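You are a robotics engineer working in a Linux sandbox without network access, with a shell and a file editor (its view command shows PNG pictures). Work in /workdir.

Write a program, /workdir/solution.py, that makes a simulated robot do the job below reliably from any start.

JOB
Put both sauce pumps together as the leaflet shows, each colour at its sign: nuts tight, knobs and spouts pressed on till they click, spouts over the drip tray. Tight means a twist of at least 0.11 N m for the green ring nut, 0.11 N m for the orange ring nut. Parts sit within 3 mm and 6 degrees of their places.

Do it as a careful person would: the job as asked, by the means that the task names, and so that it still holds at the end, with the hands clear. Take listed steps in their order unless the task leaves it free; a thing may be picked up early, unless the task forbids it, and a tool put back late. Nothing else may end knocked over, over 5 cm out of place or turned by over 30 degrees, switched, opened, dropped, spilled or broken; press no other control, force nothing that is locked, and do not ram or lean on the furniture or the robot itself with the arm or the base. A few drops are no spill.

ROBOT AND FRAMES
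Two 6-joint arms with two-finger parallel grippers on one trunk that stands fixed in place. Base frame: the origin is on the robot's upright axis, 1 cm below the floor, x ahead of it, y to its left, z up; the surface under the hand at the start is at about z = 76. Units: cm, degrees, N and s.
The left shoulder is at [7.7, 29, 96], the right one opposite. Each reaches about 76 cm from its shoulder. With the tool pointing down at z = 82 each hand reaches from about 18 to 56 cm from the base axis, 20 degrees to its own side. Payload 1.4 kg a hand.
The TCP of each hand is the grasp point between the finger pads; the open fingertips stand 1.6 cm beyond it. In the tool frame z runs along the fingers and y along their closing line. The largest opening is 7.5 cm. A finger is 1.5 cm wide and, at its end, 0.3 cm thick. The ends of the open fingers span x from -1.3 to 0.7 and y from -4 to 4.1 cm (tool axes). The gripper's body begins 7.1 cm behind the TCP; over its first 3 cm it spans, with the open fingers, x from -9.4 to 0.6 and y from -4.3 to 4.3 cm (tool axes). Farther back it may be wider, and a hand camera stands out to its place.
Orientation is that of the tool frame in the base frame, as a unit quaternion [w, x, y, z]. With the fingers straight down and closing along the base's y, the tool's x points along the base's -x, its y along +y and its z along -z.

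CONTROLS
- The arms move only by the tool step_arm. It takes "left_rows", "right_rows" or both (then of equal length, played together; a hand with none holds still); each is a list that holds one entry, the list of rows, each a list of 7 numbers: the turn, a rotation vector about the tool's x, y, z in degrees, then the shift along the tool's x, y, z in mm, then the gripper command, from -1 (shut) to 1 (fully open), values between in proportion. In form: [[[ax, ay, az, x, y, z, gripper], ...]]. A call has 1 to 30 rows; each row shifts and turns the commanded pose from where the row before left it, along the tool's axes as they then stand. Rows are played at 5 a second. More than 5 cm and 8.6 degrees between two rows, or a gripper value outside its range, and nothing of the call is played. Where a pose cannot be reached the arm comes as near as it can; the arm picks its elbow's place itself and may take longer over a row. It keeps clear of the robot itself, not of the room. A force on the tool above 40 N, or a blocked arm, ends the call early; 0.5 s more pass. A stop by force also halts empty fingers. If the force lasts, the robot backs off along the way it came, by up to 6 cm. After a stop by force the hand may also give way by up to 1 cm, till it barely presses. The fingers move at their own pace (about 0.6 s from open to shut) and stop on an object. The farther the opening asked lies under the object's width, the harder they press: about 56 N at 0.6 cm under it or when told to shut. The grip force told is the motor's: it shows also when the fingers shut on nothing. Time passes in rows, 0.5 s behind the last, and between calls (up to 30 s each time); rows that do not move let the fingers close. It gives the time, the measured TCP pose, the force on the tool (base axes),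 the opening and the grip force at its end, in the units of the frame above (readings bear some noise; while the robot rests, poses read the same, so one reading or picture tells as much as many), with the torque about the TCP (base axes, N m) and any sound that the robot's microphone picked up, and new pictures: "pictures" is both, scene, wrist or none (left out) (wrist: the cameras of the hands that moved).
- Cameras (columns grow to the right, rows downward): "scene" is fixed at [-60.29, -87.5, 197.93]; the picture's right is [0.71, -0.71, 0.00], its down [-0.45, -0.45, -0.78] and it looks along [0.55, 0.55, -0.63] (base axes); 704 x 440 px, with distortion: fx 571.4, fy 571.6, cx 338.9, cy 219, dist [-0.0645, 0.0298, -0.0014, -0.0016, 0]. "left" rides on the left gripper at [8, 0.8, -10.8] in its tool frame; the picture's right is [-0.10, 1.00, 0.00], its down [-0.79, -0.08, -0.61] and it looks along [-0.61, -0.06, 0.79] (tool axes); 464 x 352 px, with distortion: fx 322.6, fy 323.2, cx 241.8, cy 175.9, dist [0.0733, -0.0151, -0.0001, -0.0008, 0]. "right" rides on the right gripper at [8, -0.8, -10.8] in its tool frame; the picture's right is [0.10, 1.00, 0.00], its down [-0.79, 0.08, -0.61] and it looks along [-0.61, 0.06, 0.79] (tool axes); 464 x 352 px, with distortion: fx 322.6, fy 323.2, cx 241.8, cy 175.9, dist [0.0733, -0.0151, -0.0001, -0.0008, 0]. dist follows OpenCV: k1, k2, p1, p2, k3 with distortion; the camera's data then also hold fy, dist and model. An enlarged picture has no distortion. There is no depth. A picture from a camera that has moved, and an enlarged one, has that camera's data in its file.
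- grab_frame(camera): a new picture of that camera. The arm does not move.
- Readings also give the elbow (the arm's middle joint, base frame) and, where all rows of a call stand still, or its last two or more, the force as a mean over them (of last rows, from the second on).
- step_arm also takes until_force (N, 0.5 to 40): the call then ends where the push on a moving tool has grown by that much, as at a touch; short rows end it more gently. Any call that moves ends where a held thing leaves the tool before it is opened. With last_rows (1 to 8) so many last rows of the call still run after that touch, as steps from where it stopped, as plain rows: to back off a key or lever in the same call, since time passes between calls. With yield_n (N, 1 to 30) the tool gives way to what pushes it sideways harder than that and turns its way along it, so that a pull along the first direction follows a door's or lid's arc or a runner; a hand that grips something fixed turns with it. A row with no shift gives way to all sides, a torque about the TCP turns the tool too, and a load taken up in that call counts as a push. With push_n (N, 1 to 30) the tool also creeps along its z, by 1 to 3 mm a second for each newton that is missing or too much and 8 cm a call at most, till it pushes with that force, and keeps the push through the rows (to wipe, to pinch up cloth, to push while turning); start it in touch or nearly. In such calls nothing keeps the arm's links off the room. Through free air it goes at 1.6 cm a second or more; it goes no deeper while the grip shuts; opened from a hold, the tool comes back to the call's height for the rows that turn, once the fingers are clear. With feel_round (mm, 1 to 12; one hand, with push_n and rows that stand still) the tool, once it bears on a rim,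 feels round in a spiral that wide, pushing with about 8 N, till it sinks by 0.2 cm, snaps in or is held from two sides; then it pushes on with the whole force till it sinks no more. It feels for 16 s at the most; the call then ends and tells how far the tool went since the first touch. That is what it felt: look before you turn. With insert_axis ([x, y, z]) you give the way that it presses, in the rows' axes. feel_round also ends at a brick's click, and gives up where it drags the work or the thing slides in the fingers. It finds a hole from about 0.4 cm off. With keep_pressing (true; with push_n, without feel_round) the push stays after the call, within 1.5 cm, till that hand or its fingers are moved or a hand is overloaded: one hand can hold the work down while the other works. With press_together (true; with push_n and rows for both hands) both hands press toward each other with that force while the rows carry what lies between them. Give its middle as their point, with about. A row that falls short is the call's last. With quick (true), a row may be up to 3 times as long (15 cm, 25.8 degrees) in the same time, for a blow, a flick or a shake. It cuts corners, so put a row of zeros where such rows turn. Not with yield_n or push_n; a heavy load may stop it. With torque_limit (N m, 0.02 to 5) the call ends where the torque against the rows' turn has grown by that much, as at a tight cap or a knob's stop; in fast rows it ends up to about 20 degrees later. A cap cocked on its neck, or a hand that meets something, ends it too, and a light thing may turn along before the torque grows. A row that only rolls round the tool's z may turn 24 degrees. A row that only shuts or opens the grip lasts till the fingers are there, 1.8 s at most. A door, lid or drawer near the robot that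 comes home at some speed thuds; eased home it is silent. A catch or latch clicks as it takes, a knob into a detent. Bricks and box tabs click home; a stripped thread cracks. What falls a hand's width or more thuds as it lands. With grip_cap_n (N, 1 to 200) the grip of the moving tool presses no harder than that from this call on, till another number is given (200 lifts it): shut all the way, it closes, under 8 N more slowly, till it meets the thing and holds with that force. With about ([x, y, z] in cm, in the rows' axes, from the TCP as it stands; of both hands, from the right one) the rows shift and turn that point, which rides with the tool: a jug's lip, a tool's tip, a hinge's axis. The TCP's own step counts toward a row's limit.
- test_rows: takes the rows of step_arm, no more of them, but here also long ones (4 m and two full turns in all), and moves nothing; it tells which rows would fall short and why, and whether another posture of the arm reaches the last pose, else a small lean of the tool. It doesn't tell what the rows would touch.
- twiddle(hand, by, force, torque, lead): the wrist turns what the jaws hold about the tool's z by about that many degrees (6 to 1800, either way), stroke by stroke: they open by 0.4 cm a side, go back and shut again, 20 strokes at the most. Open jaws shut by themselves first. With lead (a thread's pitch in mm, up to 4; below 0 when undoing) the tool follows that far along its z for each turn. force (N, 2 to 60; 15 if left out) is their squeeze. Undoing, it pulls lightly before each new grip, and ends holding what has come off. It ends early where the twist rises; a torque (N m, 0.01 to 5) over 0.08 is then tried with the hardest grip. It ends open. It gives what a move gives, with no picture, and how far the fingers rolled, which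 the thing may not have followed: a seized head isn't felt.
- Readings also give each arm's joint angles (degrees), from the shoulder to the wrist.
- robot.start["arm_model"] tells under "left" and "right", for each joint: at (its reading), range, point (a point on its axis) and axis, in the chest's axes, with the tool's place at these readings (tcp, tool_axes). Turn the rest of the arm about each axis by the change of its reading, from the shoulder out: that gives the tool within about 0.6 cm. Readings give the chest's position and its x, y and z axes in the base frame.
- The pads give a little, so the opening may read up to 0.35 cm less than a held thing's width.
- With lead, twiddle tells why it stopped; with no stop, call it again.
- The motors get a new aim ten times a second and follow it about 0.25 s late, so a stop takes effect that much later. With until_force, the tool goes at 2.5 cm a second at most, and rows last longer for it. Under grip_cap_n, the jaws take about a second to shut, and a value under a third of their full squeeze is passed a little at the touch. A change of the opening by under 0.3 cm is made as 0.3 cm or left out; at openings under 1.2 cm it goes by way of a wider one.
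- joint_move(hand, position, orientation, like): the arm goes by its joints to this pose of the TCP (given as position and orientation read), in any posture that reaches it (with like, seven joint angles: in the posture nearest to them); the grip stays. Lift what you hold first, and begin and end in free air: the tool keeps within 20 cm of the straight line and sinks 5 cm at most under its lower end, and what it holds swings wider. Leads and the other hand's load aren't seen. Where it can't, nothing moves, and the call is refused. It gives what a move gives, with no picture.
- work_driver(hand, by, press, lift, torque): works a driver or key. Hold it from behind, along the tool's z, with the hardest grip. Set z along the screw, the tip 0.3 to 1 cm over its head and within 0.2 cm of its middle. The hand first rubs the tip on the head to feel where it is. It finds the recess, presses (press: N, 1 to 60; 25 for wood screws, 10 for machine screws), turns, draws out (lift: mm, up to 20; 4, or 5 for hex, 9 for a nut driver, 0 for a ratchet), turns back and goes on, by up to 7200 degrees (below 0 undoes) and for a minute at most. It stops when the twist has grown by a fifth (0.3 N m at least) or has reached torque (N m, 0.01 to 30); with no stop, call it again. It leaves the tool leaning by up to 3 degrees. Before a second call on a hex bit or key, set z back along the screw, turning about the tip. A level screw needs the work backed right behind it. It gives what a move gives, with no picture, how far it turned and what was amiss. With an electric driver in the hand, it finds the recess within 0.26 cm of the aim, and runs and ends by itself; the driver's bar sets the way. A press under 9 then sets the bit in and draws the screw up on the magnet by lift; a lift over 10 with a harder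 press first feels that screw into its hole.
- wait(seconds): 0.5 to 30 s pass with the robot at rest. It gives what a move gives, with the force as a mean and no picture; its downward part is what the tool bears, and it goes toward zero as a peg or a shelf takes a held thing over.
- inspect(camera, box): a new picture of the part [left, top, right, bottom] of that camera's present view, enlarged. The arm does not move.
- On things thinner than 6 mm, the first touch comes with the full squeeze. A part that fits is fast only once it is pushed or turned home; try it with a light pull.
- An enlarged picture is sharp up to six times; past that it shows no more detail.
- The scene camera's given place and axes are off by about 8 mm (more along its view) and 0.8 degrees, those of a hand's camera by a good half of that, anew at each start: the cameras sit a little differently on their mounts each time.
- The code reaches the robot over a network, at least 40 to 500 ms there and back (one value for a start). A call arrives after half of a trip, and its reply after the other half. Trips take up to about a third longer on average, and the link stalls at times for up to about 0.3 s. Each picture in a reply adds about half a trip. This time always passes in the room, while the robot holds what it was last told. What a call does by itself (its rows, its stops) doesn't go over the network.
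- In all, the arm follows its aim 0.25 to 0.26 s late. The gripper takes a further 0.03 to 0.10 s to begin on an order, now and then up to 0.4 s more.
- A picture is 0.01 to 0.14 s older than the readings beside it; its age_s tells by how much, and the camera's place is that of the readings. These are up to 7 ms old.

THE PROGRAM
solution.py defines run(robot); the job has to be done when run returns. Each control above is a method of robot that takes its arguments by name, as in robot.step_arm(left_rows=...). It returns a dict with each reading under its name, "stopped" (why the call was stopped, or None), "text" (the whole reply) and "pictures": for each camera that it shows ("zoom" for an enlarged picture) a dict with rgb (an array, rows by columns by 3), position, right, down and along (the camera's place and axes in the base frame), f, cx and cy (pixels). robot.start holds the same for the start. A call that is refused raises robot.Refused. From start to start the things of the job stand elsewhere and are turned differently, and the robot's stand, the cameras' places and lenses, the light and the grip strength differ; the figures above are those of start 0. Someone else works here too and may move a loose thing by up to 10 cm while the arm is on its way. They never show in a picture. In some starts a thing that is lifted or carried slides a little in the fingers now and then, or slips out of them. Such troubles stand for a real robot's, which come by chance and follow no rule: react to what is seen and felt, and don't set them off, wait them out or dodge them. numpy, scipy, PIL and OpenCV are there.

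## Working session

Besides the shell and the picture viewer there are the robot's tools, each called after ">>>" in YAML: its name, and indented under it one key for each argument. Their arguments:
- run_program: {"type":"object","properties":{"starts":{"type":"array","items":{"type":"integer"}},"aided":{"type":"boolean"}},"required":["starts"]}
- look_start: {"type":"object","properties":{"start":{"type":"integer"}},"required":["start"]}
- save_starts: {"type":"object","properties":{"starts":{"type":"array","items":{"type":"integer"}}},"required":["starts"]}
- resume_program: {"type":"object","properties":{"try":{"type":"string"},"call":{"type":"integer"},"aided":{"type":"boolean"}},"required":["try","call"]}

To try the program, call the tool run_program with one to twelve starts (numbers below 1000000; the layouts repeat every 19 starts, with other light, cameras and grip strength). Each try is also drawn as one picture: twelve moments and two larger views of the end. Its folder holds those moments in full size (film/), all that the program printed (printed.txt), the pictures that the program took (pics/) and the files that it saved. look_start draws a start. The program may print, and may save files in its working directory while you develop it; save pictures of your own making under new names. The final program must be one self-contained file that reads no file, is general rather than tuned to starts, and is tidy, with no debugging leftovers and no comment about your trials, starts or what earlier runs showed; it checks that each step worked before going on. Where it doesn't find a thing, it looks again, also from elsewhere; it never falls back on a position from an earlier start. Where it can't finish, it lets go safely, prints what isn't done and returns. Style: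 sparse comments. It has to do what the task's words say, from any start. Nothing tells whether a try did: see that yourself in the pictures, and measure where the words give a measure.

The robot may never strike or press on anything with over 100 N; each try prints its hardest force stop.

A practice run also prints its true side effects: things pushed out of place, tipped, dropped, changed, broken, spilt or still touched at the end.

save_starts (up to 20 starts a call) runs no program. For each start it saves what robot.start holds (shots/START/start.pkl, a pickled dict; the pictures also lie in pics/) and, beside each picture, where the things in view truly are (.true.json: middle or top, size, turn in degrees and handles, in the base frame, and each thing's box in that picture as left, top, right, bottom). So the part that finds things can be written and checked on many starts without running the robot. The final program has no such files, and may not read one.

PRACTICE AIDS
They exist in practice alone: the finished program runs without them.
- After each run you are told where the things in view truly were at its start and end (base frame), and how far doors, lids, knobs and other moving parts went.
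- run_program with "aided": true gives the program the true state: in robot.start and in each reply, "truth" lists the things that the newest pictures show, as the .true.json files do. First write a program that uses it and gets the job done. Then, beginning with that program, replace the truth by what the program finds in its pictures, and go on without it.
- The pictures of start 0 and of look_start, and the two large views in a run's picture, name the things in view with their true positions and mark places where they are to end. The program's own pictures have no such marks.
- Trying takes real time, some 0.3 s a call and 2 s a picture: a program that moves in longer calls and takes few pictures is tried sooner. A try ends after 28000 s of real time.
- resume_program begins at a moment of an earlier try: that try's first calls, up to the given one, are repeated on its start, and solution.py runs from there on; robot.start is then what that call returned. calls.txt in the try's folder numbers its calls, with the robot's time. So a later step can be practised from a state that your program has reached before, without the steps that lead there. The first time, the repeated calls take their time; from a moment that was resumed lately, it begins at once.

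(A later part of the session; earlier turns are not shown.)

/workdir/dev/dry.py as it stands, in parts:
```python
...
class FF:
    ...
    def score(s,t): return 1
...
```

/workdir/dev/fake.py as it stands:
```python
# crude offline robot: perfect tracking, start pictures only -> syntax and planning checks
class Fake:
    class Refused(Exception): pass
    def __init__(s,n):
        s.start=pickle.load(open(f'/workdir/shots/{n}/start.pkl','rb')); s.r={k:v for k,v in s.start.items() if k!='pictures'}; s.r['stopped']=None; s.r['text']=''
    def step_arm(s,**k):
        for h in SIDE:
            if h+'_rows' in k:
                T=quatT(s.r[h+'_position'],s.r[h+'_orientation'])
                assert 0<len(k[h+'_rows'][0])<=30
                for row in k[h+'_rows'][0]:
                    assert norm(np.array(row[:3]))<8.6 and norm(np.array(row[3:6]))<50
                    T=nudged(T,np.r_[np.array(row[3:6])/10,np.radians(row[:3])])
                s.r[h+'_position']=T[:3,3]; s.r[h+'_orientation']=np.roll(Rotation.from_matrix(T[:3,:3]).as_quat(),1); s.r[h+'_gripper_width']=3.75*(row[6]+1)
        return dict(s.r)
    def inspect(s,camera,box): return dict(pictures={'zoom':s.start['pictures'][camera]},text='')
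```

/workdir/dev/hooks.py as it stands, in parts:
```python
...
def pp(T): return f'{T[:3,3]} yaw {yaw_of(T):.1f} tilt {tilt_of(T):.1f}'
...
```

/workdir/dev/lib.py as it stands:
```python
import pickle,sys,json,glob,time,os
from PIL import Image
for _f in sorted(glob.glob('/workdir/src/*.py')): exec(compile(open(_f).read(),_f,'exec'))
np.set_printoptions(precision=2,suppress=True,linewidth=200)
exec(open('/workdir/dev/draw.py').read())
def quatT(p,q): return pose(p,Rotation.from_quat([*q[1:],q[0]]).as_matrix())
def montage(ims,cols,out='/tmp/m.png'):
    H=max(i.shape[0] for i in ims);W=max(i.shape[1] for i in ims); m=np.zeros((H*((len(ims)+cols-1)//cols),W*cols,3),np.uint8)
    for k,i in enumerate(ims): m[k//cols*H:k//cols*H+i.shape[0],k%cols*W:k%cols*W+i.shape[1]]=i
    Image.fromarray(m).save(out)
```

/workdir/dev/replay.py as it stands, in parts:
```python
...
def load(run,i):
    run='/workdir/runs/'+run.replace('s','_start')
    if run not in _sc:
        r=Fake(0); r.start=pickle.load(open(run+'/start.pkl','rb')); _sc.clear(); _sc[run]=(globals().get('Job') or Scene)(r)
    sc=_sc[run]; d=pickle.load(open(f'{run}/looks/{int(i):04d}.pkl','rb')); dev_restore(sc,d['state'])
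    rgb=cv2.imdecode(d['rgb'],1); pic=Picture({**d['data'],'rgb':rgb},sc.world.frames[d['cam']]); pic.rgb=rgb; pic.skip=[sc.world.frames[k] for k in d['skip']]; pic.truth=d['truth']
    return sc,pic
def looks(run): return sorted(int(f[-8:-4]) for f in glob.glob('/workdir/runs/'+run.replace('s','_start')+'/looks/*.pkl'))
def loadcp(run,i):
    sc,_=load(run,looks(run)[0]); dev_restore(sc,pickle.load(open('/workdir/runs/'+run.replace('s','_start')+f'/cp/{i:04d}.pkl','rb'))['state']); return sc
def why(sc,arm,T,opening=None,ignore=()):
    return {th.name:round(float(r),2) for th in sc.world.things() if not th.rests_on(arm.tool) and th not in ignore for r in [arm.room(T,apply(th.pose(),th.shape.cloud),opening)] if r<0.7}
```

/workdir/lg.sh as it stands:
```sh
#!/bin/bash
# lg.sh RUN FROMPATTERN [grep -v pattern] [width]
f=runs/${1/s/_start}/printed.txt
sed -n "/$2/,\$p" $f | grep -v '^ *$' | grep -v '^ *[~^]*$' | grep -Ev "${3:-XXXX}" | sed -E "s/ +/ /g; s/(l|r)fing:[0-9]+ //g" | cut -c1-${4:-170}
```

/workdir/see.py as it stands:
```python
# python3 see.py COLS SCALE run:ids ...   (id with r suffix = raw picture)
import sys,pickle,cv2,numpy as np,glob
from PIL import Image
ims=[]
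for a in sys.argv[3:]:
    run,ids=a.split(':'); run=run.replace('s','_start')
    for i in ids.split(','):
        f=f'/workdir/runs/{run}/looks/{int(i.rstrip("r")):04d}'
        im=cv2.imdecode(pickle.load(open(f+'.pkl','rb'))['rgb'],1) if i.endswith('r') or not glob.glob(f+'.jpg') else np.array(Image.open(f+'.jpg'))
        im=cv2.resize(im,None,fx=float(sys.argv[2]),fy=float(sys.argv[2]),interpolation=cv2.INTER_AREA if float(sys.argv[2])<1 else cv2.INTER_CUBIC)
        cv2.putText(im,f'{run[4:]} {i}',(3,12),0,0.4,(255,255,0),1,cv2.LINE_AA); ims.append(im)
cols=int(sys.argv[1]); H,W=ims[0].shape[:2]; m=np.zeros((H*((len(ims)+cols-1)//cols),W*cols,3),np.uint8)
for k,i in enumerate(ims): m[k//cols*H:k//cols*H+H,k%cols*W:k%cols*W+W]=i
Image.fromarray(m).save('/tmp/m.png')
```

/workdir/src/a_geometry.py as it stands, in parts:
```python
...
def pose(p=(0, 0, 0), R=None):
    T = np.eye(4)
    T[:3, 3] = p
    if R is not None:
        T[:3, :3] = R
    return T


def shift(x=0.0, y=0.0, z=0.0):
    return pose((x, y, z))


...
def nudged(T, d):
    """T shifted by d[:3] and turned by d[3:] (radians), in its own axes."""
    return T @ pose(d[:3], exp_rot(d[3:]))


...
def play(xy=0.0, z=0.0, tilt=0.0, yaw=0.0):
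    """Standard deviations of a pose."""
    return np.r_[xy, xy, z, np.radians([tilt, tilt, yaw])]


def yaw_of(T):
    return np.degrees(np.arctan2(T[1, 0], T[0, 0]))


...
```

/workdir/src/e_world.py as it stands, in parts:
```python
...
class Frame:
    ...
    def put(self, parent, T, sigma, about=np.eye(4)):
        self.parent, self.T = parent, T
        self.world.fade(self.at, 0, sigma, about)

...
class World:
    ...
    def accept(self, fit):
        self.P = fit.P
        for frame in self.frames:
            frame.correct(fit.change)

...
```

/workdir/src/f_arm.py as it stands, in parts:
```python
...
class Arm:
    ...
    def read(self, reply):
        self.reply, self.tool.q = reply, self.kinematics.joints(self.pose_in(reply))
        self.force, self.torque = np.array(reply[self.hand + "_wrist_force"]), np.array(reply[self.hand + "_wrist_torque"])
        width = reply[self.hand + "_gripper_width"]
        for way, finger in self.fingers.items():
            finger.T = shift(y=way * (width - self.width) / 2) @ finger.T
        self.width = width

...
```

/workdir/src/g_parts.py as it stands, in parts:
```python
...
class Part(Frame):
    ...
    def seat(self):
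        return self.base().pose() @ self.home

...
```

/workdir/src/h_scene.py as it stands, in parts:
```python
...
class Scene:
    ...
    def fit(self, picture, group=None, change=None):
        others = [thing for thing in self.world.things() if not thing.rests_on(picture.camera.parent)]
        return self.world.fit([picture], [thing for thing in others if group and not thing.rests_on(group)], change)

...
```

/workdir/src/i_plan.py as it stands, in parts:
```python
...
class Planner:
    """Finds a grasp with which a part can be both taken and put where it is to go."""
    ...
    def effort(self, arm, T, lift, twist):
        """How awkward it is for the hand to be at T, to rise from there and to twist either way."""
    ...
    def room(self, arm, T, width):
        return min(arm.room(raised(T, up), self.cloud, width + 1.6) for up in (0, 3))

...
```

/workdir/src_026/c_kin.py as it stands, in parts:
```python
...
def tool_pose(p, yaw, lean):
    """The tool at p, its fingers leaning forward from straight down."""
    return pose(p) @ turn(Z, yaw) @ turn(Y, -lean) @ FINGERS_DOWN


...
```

```bash
cd /workdir && ./lg.sh 027s22 '== green barrel' 'XXX' 150 | head -22; ./lg.sh 027s26 'to_seat.2[45]' 'XXX' 150 | head -34
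```

```text
== green barrel @call 187 t=352 real=375
 to_seat[187] green barrel left cost 4 lean 15 pad [0. 0. 9.4] goal [43.81 23.52 77.31] yaw 92.8 tilt 0.2
 travel[188] right to [ 28. -34. 102.] err [-0.35 0.19 0.05] q [-12. -13. 16. 78. 4. -13.]
 travel[189] left to [22.06 18.46 89. ] err [ 0.28 -0.15 -0.07] q [-37. -17. 50. 43. 4. -16.]
 look 190 l x1.4 stat:59 gtray:58 gjar:59 glid:60 gbarr:81 otray:79 ojar:54 olid:74 oball:32 opist:73
 sees[190] green barrel True 0.80 [22.3 18.37 75.06] yaw 87.2 tilt 0.1
 settle[192] err [-0.18 0.05 -0. ] F [ 0. -1. 0.8]
 look 193 l x1.3 stat:61 gtray:75 gjar:65 glid:74 gbarr:80 otray:75 ojar:52 olid:73 oball:38 opist:70
 sees[193] green barrel True 0.76 [22.32 18.38 75.07] yaw 87.2 tilt 0.1
 move[194] left err [ 0.02 0. -0.06] F [-0.8 -0.4 0.8] M [0.02 0.02 0.06]
 grip[195] left (0, 30.0) width 2.85 F [-0.7 0.1 1.8] grip 30.1
 move[196] left err [-0.01 0.05 0.12] F [ 0.5 -0.2 -0.7] M [-0.02 -0.02 0.01]
Trouble: the green barrel is not in the left hand.
 grip[197] left (4.2,) width 4.26 F [-0.2 -0.3 -1.3] grip 0.1
 move[198] left err [0.01 0. 0.21] F [ 0.8 0.7 -1.2] M [-0.01 -0.05 -0.03]
 travel[199] left to [20.29 20.25 97.65] err [ 0.03 -0.01 -0. ] q [-42. -8. 24. 79. -0. 20.]
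 look 200 l x1.0 stat:60 gtray:83 gjar:58 glid:81 otray:74 ojar:44 olid:35 obarr:55 oball:55 ospri:79 opist:62 ocoll:63 oknob:45
 travel[201] left to [21.99 16.47 98.06] err [-0. -0.15 0.17] q [-29. 4. 14. 85. -10. -30.]
 look 202 l x1.0 stat:65 gtray:74 gjar:43 glid:76 gball:5 gspri:62 gpist:66 otray:80 ojar:49 olid:70 oball:52 ospri:73 opist:78 ocoll:56 oknob:75
 travel[203] left to [20.33 14.66 96.53] err [ 0.03 0.04 -0.12] q [-53. -10. 27. 69. -5. 38.]
 look 204 l x1.0 stat:58 otray:80 ojar:48 olid:50 obarr:58 oball:44 ospri:77 onut:55 ocoll:59
 travel[205] left to [28.72 22.38 97.99] err [-0.08 0.14 -0.03] q [-22. -3. 17. 72. -4. 26.]
 to_seat[252] orange barrel right cost 20 lean 30 pad [0. 0. 9.4] goal [56.71 -9.73 75.81] yaw 83.9 tilt 0.1
 travel[253] left to [ 28. 34. 102.] err [0.02 0.3 0. ] q [ 13. -12. 13. 80. -3. 11.]
 travel[254] right to [ 44.14 -19.3 87.91] err [-0.1 -0.02 -0.42] q [16. 15. 22. 23. 5. -9.]
 look 255 r x1.3 stat:64 gjar:69 glid:82 gspou:22 otray:76 ojar:62 olid:85 obarr:76
 sees[255] orange barrel True 0.70 [ 44.59 -19.06 74.11] yaw 101.4 tilt 0.2
 settle[256] err [0.1 0.09 0.18] F [ 0.4 -0.3 1.3]
 look 257 r x1.2 stat:64 gtray:57 gjar:70 glid:81 gspou:26 otray:70 ojar:60 olid:84 obarr:76
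 sees[257] orange barrel True 0.70 [ 44.57 -19.08 74.11] yaw 101.1 tilt 0.2
 move[258] right err [ 0.02 -0.05 0.07] F [0.1 0.4 0.3] M [-0.03 0.03 0.05]
 grip[259] right (0, 30.0) width 2.85 F [-0.4 -0.6 0.7] grip 28.4
 move[260] right err [-0.02 -0.1 -0.4 ] F [ 0. -1.1 -0.2] M [ 0.01 -0.02 0. ]
 [261] step_arm: stopped in row 1 (right hand): the held thing left the tool; the commanded pose is now the measured one ['stopped in row 1 (right han
Trouble: stopped in row 1 (right hand): the held thing left the tool; the commanded pose is now the measured one.
 grip[262] right (4.2,) width 4.24 F [ 0.4 0. -0.3] grip 0.0
 move[263] right err [ 0.02 -0.08 -0.09] F [2.2 0.8 0.4] M [-0.03 0.03 -0.04]
 travel[264] right to [ 36.82 -20.35 95.84] err [-0.06 -0.07 0.05] q [20. 16. -1. 70. -1. 0.]
 look 265 r x1.0 stat:61 gtray:67 gjar:52 glid:80 gbarr:66 gball:69 gpist:59 gknob:61 otray:57 ojar:57 olid:71 oball:47 ospri:79 opist:70 oknob:73 osp
 look 266 r x2.6 stat:72 otray:73 ojar:25 obarr:81 oball:55 opist:70
 sees[266] orange barrel True 0.80 [ 44.35 -19.25 74.11] yaw 10.5 tilt 0.1
 to_seat[266] orange barrel right cost 20 lean 30 pad [0. 0. 9.4] goal [56.71 -9.75 75.87] yaw -6.2 tilt 0.1
 travel[267] right to [ 43.89 -19.48 87.96] err [-0.08 -0.08 -0.08] q [16. 14. 24. 23. 4. -9.]
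 look 268 r x1.4 stat:69 gjar:61 glid:79 gspou:31 otray:69 ojar:61 olid:85 obarr:77
 sees[268] orange barrel True 0.72 [ 44.28 -19.28 74.15] yaw 10.6 tilt 0.2
 settle[269] err [-0.03 0.14 -0.02] F [0.6 0.2 1.7]
 look 270 r x1.2 stat:64 gtray:47 gjar:72 glid:80 gspou:41 otray:72 ojar:58 olid:83 obarr:76 opist:51
 sees[270] orange barrel True 0.70 [ 44.27 -19.3 74.16] yaw 10.5 tilt 0.2
 move[271] right err [ 0.05 0.06 -0.06] F [ 0.3 -0.2 0.2] M [-0.03 0.02 0.02]
 grip[272] right (0, 30.0) width 2.85 F [ 0.9 -0.5 1. ] grip 28.7
 move[273] right err [-0.14 0.18 -0.38] F [ 0. -0.2 -1.6] M [ 0.02 -0.03 0.01]
 travel[274] right to [56.3 -9.86 97.33] err [-0.15 -0. 0.58] q [ 25. 48. -52. 65. -7. 14.]
 travel[275] left to [51.96 13.72 93.03] err [-0.28 0.16 -0.54] q [-12. 37. -22. 61. -30. 56.]
 look 276 l x1.0 stat:63 gtray:75 gjar:65 glid:78 gbarr:70 gball:67 otray:81 ojar:42 olid:64 obarr:70 oball:42 ospri:53 onut:27
 likeliest[278] orange barrel score 0.77 proof 0.85 station 0.73
 look 277 l x2.1 glid:75 gbarr:79 otray:78 ojar:58 olid:71 obarr:85
```

```bash
cd /workdir && ./lg.sh 027s23 '== orange spring' 'travel|look' 130 | head -10;  ./lg.sh 027s24 '== green ball' 'travel|look|likeli|sight|False 0.[0-2]' 130 | head -56
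```

```text
== orange spring @call 342 t=758 real=826
 to_seat[342] orange spring right cost 36 lean 50 pad [0. 0. 3.3] goal [56.53 12.01 85.59] yaw 4.9 tilt 0.3
 sees[345] orange spring False 0.27 [40.59 -5.51 75.65] yaw 5.0 tilt 0.2
 sees[350] orange spring True 0.85 [40.52 -5.59 75.75] yaw 0.1 tilt 0.8
Trouble: the orange spring was not where it had been.
 move[351] right err [-0.25 -0.04 -0.03] F [ 0.2 -0.5 0. ] M [-0.01 -0.02 0.01]
 to_seat[351] orange spring right cost 37 lean 50 pad [0. 0. 3.3] goal [56.57 11.9 85.61] yaw 4.7 tilt 0.3
 sees[353] orange spring False 0.36 [40.52 -5.59 75.75] yaw 0.1 tilt 0.8
 sees[358] orange spring True 0.78 [40.51 -5.56 75.76] yaw 0.2 tilt 0.5
Trouble: the orange spring was not where it had been.
== green ball @call 249 t=486 real=556
 to_seat[249] green ball left cost 27 lean 40 pad [0. 0. 1.2] goal [61.01 1.54 87.58] yaw -6.8 tilt 0.0
 move[252] left err [ 0.16 -0.06 0.2 ] F [-0.3 0.4 0.8] M [ 0.01 0.02 -0.04]
 sees[253] green ball True 0.79 [59.75 9.44 75.77] yaw -0.0 tilt 0.0
 settle[255] err [ 0.07 -0.09 0.08] F [-0.3 -1.1 0.8]
 sees[256] green ball True 0.67 [59.75 9.46 75.74] yaw -0.0 tilt 0.0
 move[257] left err [-0.06 0.13 0.09] F [-0.3 -1.6 -0.1] M [0. 0.08 0.03]
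 grip[258] left (0, 15) width 1.94 F [-1.6 0.5 1.1] grip 9.8
Trouble: the left hand missed the green ball.
 grip[259] left (3.1399999999999997,) width 3.13 F [-0.6 0.2 0.7] grip 0.1
 move[260] left err [ 0.02 0.13 -0.7 ] F [-0.8 0.2 -1.2] M [-0.02 0.01 -0.05]
 to_seat[260] green ball left cost 27 lean 40 pad [0. 0. 1.32] goal [61.02 1.55 87.55] yaw -6.7 tilt 0.0
 move[262] left err [-0.07 -0.08 0.17] F [0. 0.2 0.4] M [0.01 0.02 0.02]
 sees[263] green ball True 0.78 [59.77 9.5 75.74] yaw -0.0 tilt 0.0
 settle[265] err [0.14 0.03 0.06] F [0.2 0.4 1.1]
 sees[266] green ball True 0.78 [59.7 9.31 75.75] yaw -0.0 tilt 0.0
 move[267] left err [0.02 0.13 0.03] F [-0.6 -0.6 0.5] M [0.01 0.05 0.02]
 grip[268] left (0, 15) width 1.9 F [-0.5 -0.2 1.4] grip 14.4
 move[269] left err [-1.1 0.58 -2.22] F [ 0.2 0.3 -2.8] M [-0.05 -0.04 0.03]
 move[271] left err [0.1 0.02 1.36] F [ 4.5 -1.7 0.8] M [0.05 0.04 0.02]
Trouble: the green ball is not in the left hand.
 grip[272] left (2.8,) width 2.79 F [-0.4 1. 0.3] grip 0.1
 move[273] left err [-0.1 -0.02 -1.51] F [-2.9 1.6 -0.4] M [ 0.01 -0.02 -0.01]
 sees[280] green ball True 0.46 [49.78 -1.11 76.62] yaw -0.0 tilt 0.0
 to_seat[280] green ball left cost 30 lean 40 pad [0. 0. 1.32] goal [61.04 1.44 87.55] yaw -6.8 tilt 0.1
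 move[282] left err [-0.15 -0.2 0.33] F [-0.5 0. 1.1] M [0.05 0.03 0.04]
 spot[286] green tray True [53.63 21.3 75.73] yaw -10.4 tilt 0.1
 sees[294] green ball False 0.30 [49.47 -1.08 76.67] yaw 0.0 tilt 0.0
 sees[295] green ball False 0.30 [49.33 -2.24 76.68] yaw -0.0 tilt 0.0
 sees[296] green ball False 0.43 [50.37 4.72 76.68] yaw 0.0 tilt 0.0
 sees[297] green ball False 0.41 [49.71 1.26 76.69] yaw 0.0 tilt 0.0
 sees[298] green ball False 0.32 [49.92 2.43 76.68] yaw 0.0 tilt 0.0
 sees[301] green ball False 0.32 [49.09 -6.82 76.67] yaw -0.0 tilt 0.0
 sees[302] green ball False 0.35 [49.17 -5.65 76.68] yaw 0.0 tilt 0.0
 sees[314] green ball False 0.33 [49.75 1.46 76.67] yaw 0.0 tilt 0.0
 sees[317] green ball False 0.33 [50.43 5.08 76.68] yaw -0.0 tilt 0.0
 sees[321] green ball True 0.84 [61.99 31.84 75.75] yaw -0.0 tilt 0.0
Trouble: the green ball was not where it had been.
 move[322] left err [-0.17 0.14 -0.05] F [ 0.3 -0.5 -0.1] M [0.01 0.01 0. ]
 to_seat[322] green ball left cost 36 lean 40 pad [0. 0. 1.32] goal [61.01 1.48 87.55] yaw 23.2 tilt 0.1
 move[324] left err [-0.01 -0.04 0.15] F [ 0.2 -0.4 1. ] M [0. 0.03 0. ]
 sees[325] green ball True 0.77 [62.1 31.87 75.71] yaw -0.0 tilt 0.0
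 settle[326] err [-0.05 -0.03 -0.29] F [ 0.9 -0.2 -0.6]
 sees[327] green ball True 0.70 [62.09 31.86 75.75] yaw -0.0 tilt 0.0
 move[328] left err [0.14 0.14 0.16] F [-0.2 -0.4 1. ] M [-0.03 0.01 0. ]
 move[329] left err [0.1 0.18 0.06] F [1.7 0.8 1.3] M [0.02 0.07 0.01]
 grip[330] left (0, 15) width 2.38 F [-1.1 -0.9 2.4] grip 9.9
Trouble: the left hand missed the green ball.
 grip[331] left (3.58,) width 3.57 F [-0.2 0.5 0.2] grip 0.1
 move[332] left err [-0.11 0.27 -0.66] F [ 0. 0.4 -0.8] M [-0.02 -0.05 0.02]
 to_seat[332] green ball left cost 36 lean 40 pad [0. 0. 1.44] goal [60.98 1.47 87.62] yaw 23.2 tilt 0.1
 move[334] left err [ 0.1 -0.06 0.46] F [-3.7 -1.4 0.5] M [-0.04 -0.04 -0.03]
 sees[335] green ball True 0.71 [62.27 31.85 75.74] yaw -0.0 tilt 0.0
 settle[337] err [-0.04 -0.02 -0.09] F [-0.8 -1.2 1.2]
 sees[338] green ball True 0.69 [62.3 31.87 75.76] yaw -0.0 tilt 0.0
 move[339] left err [-0.03 0.07 -0. ] F [-0.5 -0.2 1.2] M [0. 0.04 0. ]
```

```bash
cd /workdir && python3 see.py 3 1.0 027s24:256,266,327,338,280 027s23:345; ./lg.sh 027s24 'grip.340' 'travel|look|likeli|sight|False 0.[0-2]|move|settle' 130 | head -14; ./lg.sh 027s24 '== green piston' 'travel|likeli|sight|move|settle' 130 | head -14
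```

```text
 grip[340] left (0, 15) width 0.75 F [-1.1 0.4 5.2] grip 15.9
Trouble: the left hand missed the green ball.
 grip[341] left (2.8,) width 2.75 F [-1.3 -0.3 0.7] grip 0.1
 to_seat[342] green ball left cost 36 lean 40 pad [0. 0. 1.32] goal [60.97 1.47 87.64] yaw 23.2 tilt 0.1
 sees[350] green ball True 0.86 [67.74 29.77 75.89] yaw 0.0 tilt 0.0
Trouble: the green ball was not where it had been.
 to_seat[351] green ball left cost 48 lean 45 pad [0. 0. 1.32] goal [60.97 1.49 87.61] yaw -66.8 tilt 0.1
 sees[354] green ball True 0.73 [67.65 29.77 75.94] yaw 0.0 tilt 0.0
 sees[357] green ball True 0.69 [67.61 29.76 75.95] yaw 0.0 tilt 0.0
 grip[361] left (0, 15) width 1.5 F [-2.2 1.7 0.1] grip 10.7
 work_in[373] True rise 9.20 goal 9.60 miss 0.16
 grip[374] left (2.8,) width 2.79 F [-0.9 0.4 0.5] grip 0.1
 check_seat[376] green ball [0. 0. 0.] yaw 0.0 tilt 0.0
== orange ball @call 376 t=717 real=824
== green piston @call 475 t=934 real=1096
 to_seat[475] None
Trouble: no way to take the green piston.
 to_seat[476] None
Trouble: no way to take the green piston.
 to_seat[477] None
Trouble: no way to take the green piston.
 to_seat[478] None
Trouble: no way to take the green piston.
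 to_seat[479] None
Trouble: no way to take the green piston.
 to_seat[480] None
Trouble: no way to take the green piston.
 to_seat[481] None
```

View /tmp/m.png

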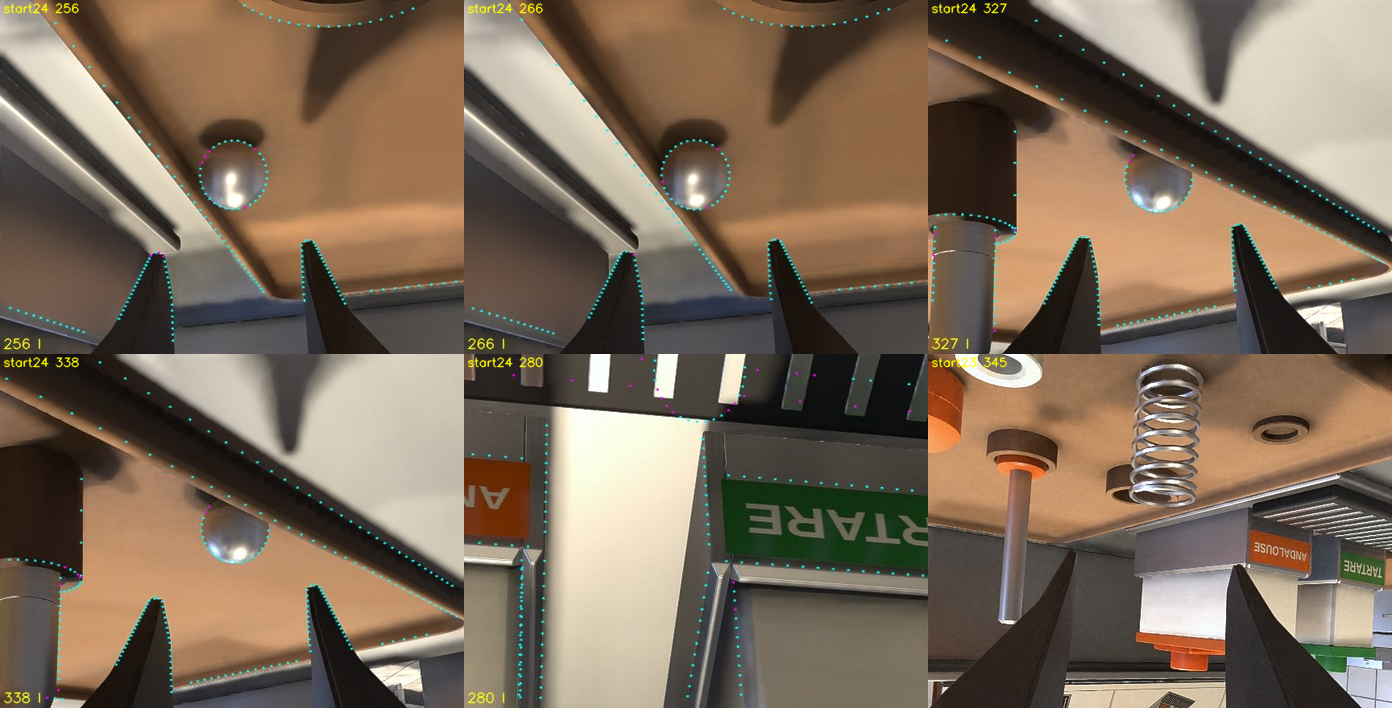

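```bash
cd /workdir && ./lg.sh 027s26 '== green spout' 'travel|look|move|settle|bear' 130 | head -24; grep -E 'sees.*(green piston|green spout)' runs/027_start2[46]/printed.txt | cut -c14-130 | head; cat > e.py <<'E'
exec(open('/workdir/dev/replay.py').read())
sc=loadcp('027s24',475); part=sc.parts[10]; print(pp(part.pose()),pp(part.seat()),part.lost,part.parent.name)
pl=Planner(sc,part); arm=sc.arms[0]
ok=[(c,g,w) for c,g,w in pl.grasps if pl.effort(arm,part.pose()@g,8,0)<1e9]; print(len(ok),sum(pl.room(arm,part.pose()@g,w)>0 for c,g,w in ok))
print(why(sc,arm,part.pose()@tool_pose((0,0,6.6),0,35),2.6,[part]))
last=None
for i in looks('027s26'):
    t=pickle.load(open(f'runs/027_start26/looks/{i:04d}.pkl','rb'))['truth']
    s=[(x['centre'],x['yaw'],x['tilt']) for x in t if 'green spout' in x['name']]
    if s and s!=last: print(i,s); last=s
E
python3 e.py
```

```text
== green spout @call 926 t=2232 real=3363
 to_seat[926] green spout left cost 17 lean 25 pad [0. 0. 4.4] goal [51.47 0.59 84.67] yaw -7.1 tilt 0.3
 sees[929] green spout True 0.81 [58.16 28.68 74.44] yaw -8.1 tilt 0.4
 sees[932] green spout True 0.77 [58.14 28.68 74.44] yaw -7.8 tilt 0.4
 grip[934] left (0, 55) width 1.09 F [ 0.5 -0.9 1.4] grip 58.8
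 likeliest[940] green spout score 0.32 proof 0.41 station 0.71
 sight[940] green spout 0.32 off [0.81 0.5 6.09] yaw -0.4 tilt 1.3 pad [-0.16 0.05 4.28] lean 26.8
 likeliest[945] green spout score 0.34 proof 0.38 station 0.68
 sight[945] green spout 0.34 off [-0.91 -0.45 2. ] yaw -0.5 tilt 0.1 pad [-0.17 0.04 4.26] lean 26.3
 likeliest[950] green spout score 0.32 proof 0.41 station 0.70
 sight[950] green spout 0.32 off [ 0.01 -0. 1.81] yaw -0.1 tilt 0.3 pad [-0.17 0.03 4.24] lean 26.2
 work_in[952] True rise 0.34 goal 0.80 miss 0.20
 work_in[953] True rise 0.38 goal 0.55 miss 0.14
 [961] step_arm: None ['heard: snap']
 press[962] True
 grip[963] left (2.36,) width 2.38 F [-0.5 -0.9 0.6] grip 0.0
 likeliest[966] green spout score 0.66 proof 0.73 station 0.74
Trouble: the green spout is not properly in its place.
 likeliest[969] green spout score 0.68 proof 0.73 station 0.74
Trouble: the green spout is not properly in its place.
 likeliest[972] green spout score 0.68 proof 0.73 station 0.75
Trouble: the green spout is not properly in its place.
 likeliest[975] green spout score 0.69 proof 0.74 station 0.75
Trouble: the green spout is not properly in its place.
t24/printed.txt:  sees[415] green piston False 0.38 [54.97 31.08 75.79] yaw -0.0 tilt 0.1
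t24/printed.txt:  sees[418] green piston False 0.22 [45.51 26.05 75.75] yaw 0.0 tilt 0.3
t24/printed.txt:  sees[421] green piston True 0.61 [52.13 -9.6  76.09] yaw -0.0 tilt 0.1
t26/printed.txt:  sees[46] green spout False 0.42 [63.51 24.71 73.59] yaw 170.5 tilt 0.1
t26/printed.txt:  sees[47] green spout True 0.44 [62.48 25.06 73.71] yaw 166.9 tilt 0.2
t26/printed.txt:  sees[421] green piston True 0.83 [54.25 18.57 74.48] yaw -8.3 tilt 0.1
t26/printed.txt:  sees[426] green spout True 0.76 [58.19 28.53 74.41] yaw -8.1 tilt 0.2
t26/printed.txt:  sees[429] green piston True 0.79 [54.25 18.62 74.48] yaw -8.3 tilt 0.1
t26/printed.txt:  sees[432] green piston True 0.79 [54.27 18.63 74.48] yaw -8.3 tilt 0.1
t26/printed.txt:  sees[929] green spout True 0.81 [58.16 28.68 74.44] yaw -8.1 tilt 0.4
[51.8  -9.35 76.14] yaw 0.1 tilt 0.2 [61.05  1.33 83.96] yaw -6.7 tilt 0.1 False table
45 0
{'right hand': -3.03, 'right finger': -0.84, 'orange jar': -0.27, 'orange lid': -0.53}
```

```bash
cd /workdir && grep -E 'gpist:[0-9] |gpist:1[01]|gspou:[0-9]( |$)|gspou:1[01]' runs/027_start2[46]/printed.txt | cut -c14-170 | head -5; grep -E 'look 1[0246] ' runs/027_start26/printed.txt | cut -c1-150; python3 see.py 4 0.8 027s26:47,16,421,949,950,965 027s24:421,$(grep -E 'gpist:[0-9] |gpist:1[01]' runs/027_start24/printed.txt | awk '$2>395{print $2; exit}')
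```

```text
t24/printed.txt:   look 293 l x1.0 lfing:76 lfing:82 stat:63 gtray:58 gjar:62 glid:78 gbarr:61 gpist:0 otray:77 ojar:27 olid:70 obarr:53 oball:51 ospri:79 op
t24/printed.txt:   look 347 l x1.0 lfing:81 lfing:74 stat:62 gtray:66 gjar:53 glid:74 gspri:57 gpist:8 gknob:73 gspou:33 ojar:57 olid:79 obarr:68
t24/printed.txt:   look 349 l x1.0 lfing:81 lfing:80 stat:70 gtray:63 gpist:11 gknob:60 gspou:30
t24/printed.txt:   look 402 l x1.3 lfing:75 lfing:76 stat:78 gtray:52 gjar:59 glid:72 gspri:58 gpist:6 gcoll:82 gknob:63
t24/printed.txt:   look 450 r x1.4 rfing:81 rfing:81 stat:64 gpist:8 otray:70 ospri:58 opist:57 ocoll:74 oknob:67
   look 10 l x1.0 lfing:81 lfing:68 gtray:63 gjar:80 glid:81 gbarr:73 gpist:74 gknob:79 gspou:44
   look 12 l x1.0 lfing:78 lfing:73 gtray:73 gjar:74 glid:74 gbarr:81 gspri:84 gpist:70 gnut:75 gcoll:73 gknob:80 gspou:24
   look 14 l x1.0 lfing:79 lfing:70 gtray:81 gjar:82 glid:83 gbarr:82 gpist:75 gspou:22
   look 16 l x1.0 lfing:76 lfing:77 gtray:74 gjar:77 glid:79 gbarr:76 gspri:78 gpist:70 gcoll:73 gknob:76 gspou:33
```

View /tmp/m.png

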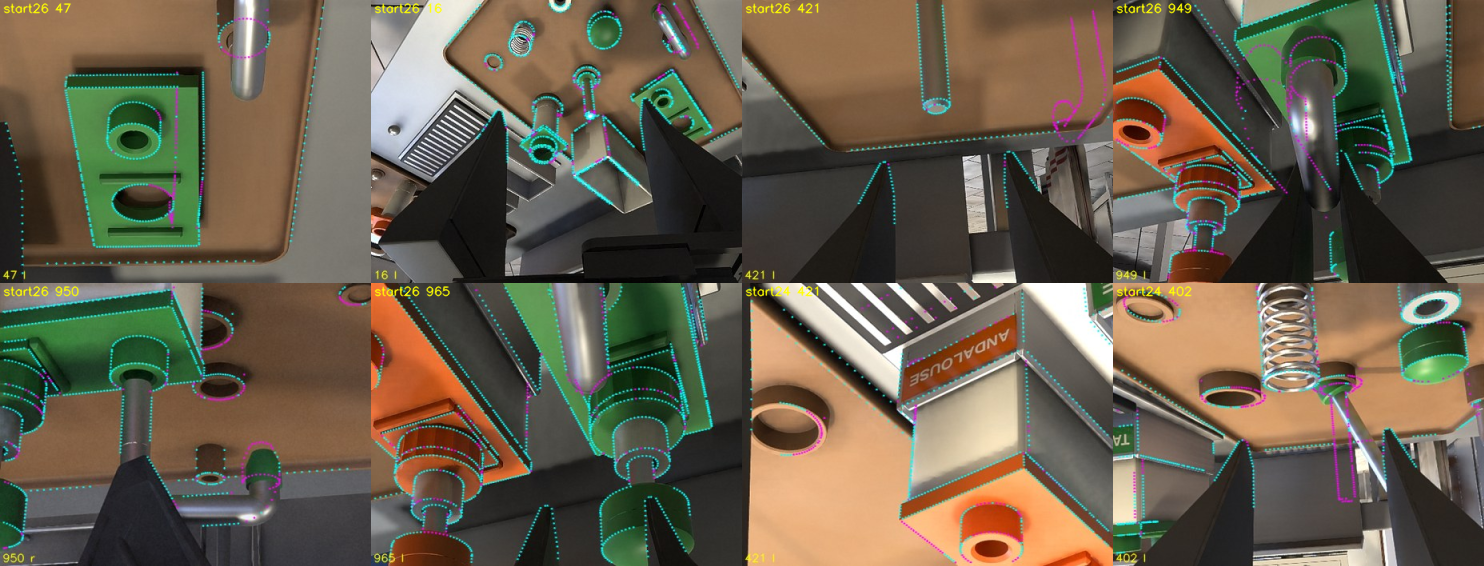

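```bash
cd /workdir && cat > e.py <<'E'
exec(open('/workdir/dev/replay.py').read())
for run in ('026s2','026s3','026s4','026s5','026s6','026s7','027s26'):
  out=[]
  for k,ids in ((18,(10,12,14,16)),(19,(27,29,31,33))):
    res=[]
    for i in ids:
      if i not in looks(run): continue
      sc,pic=load(run,i); part=sc.parts[k]; part.lost=True; sc.world.accept(sc.fit(pic,part.pump.tray)); part.lost=False; T0=part.T; best=[]
      for dy in (-0.6,0,0.6):
        part.put(part.parent,T0@shift(0,dy),play(0.3,0.02,0.3,3)); f=sc.fit(pic,part.pump.tray); best.append((round(f.score(part),2),*nudged(part.T,f.change[part.at])[:2,3],yaw_of(nudged(part.T,f.change[part.at]))))
      res.append(max(best))
    out.append(np.median(res,0))
  print(run,*out)
E
python3 e.py
```

```text
026s2 [ 0.41  2.5  10.72 -0.94] [  0.49   2.48 -10.46   0.59]
026s3 [ 0.46  2.5  10.44 -0.06] [  0.17   2.44 -10.02  -0.37]
026s4 [ 0.45  2.53 10.47  0.2 ] [  0.38   2.42 -10.41  -0.9 ]
026s5 [ 0.41  2.44 10.41 -0.1 ] [  0.33   2.44 -10.44   0.12]
026s6 [ 0.38  2.46 10.44 -0.17] [  0.44   2.44 -10.46  -0.41]
026s7 [ 0.41  2.54 10.47  0.23] [  0.32   2.46 -10.34  -0.37]
027s26 [ 0.44  2.65 10.32 -0.25] [  0.38   2.48 -10.34   0.45]
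```

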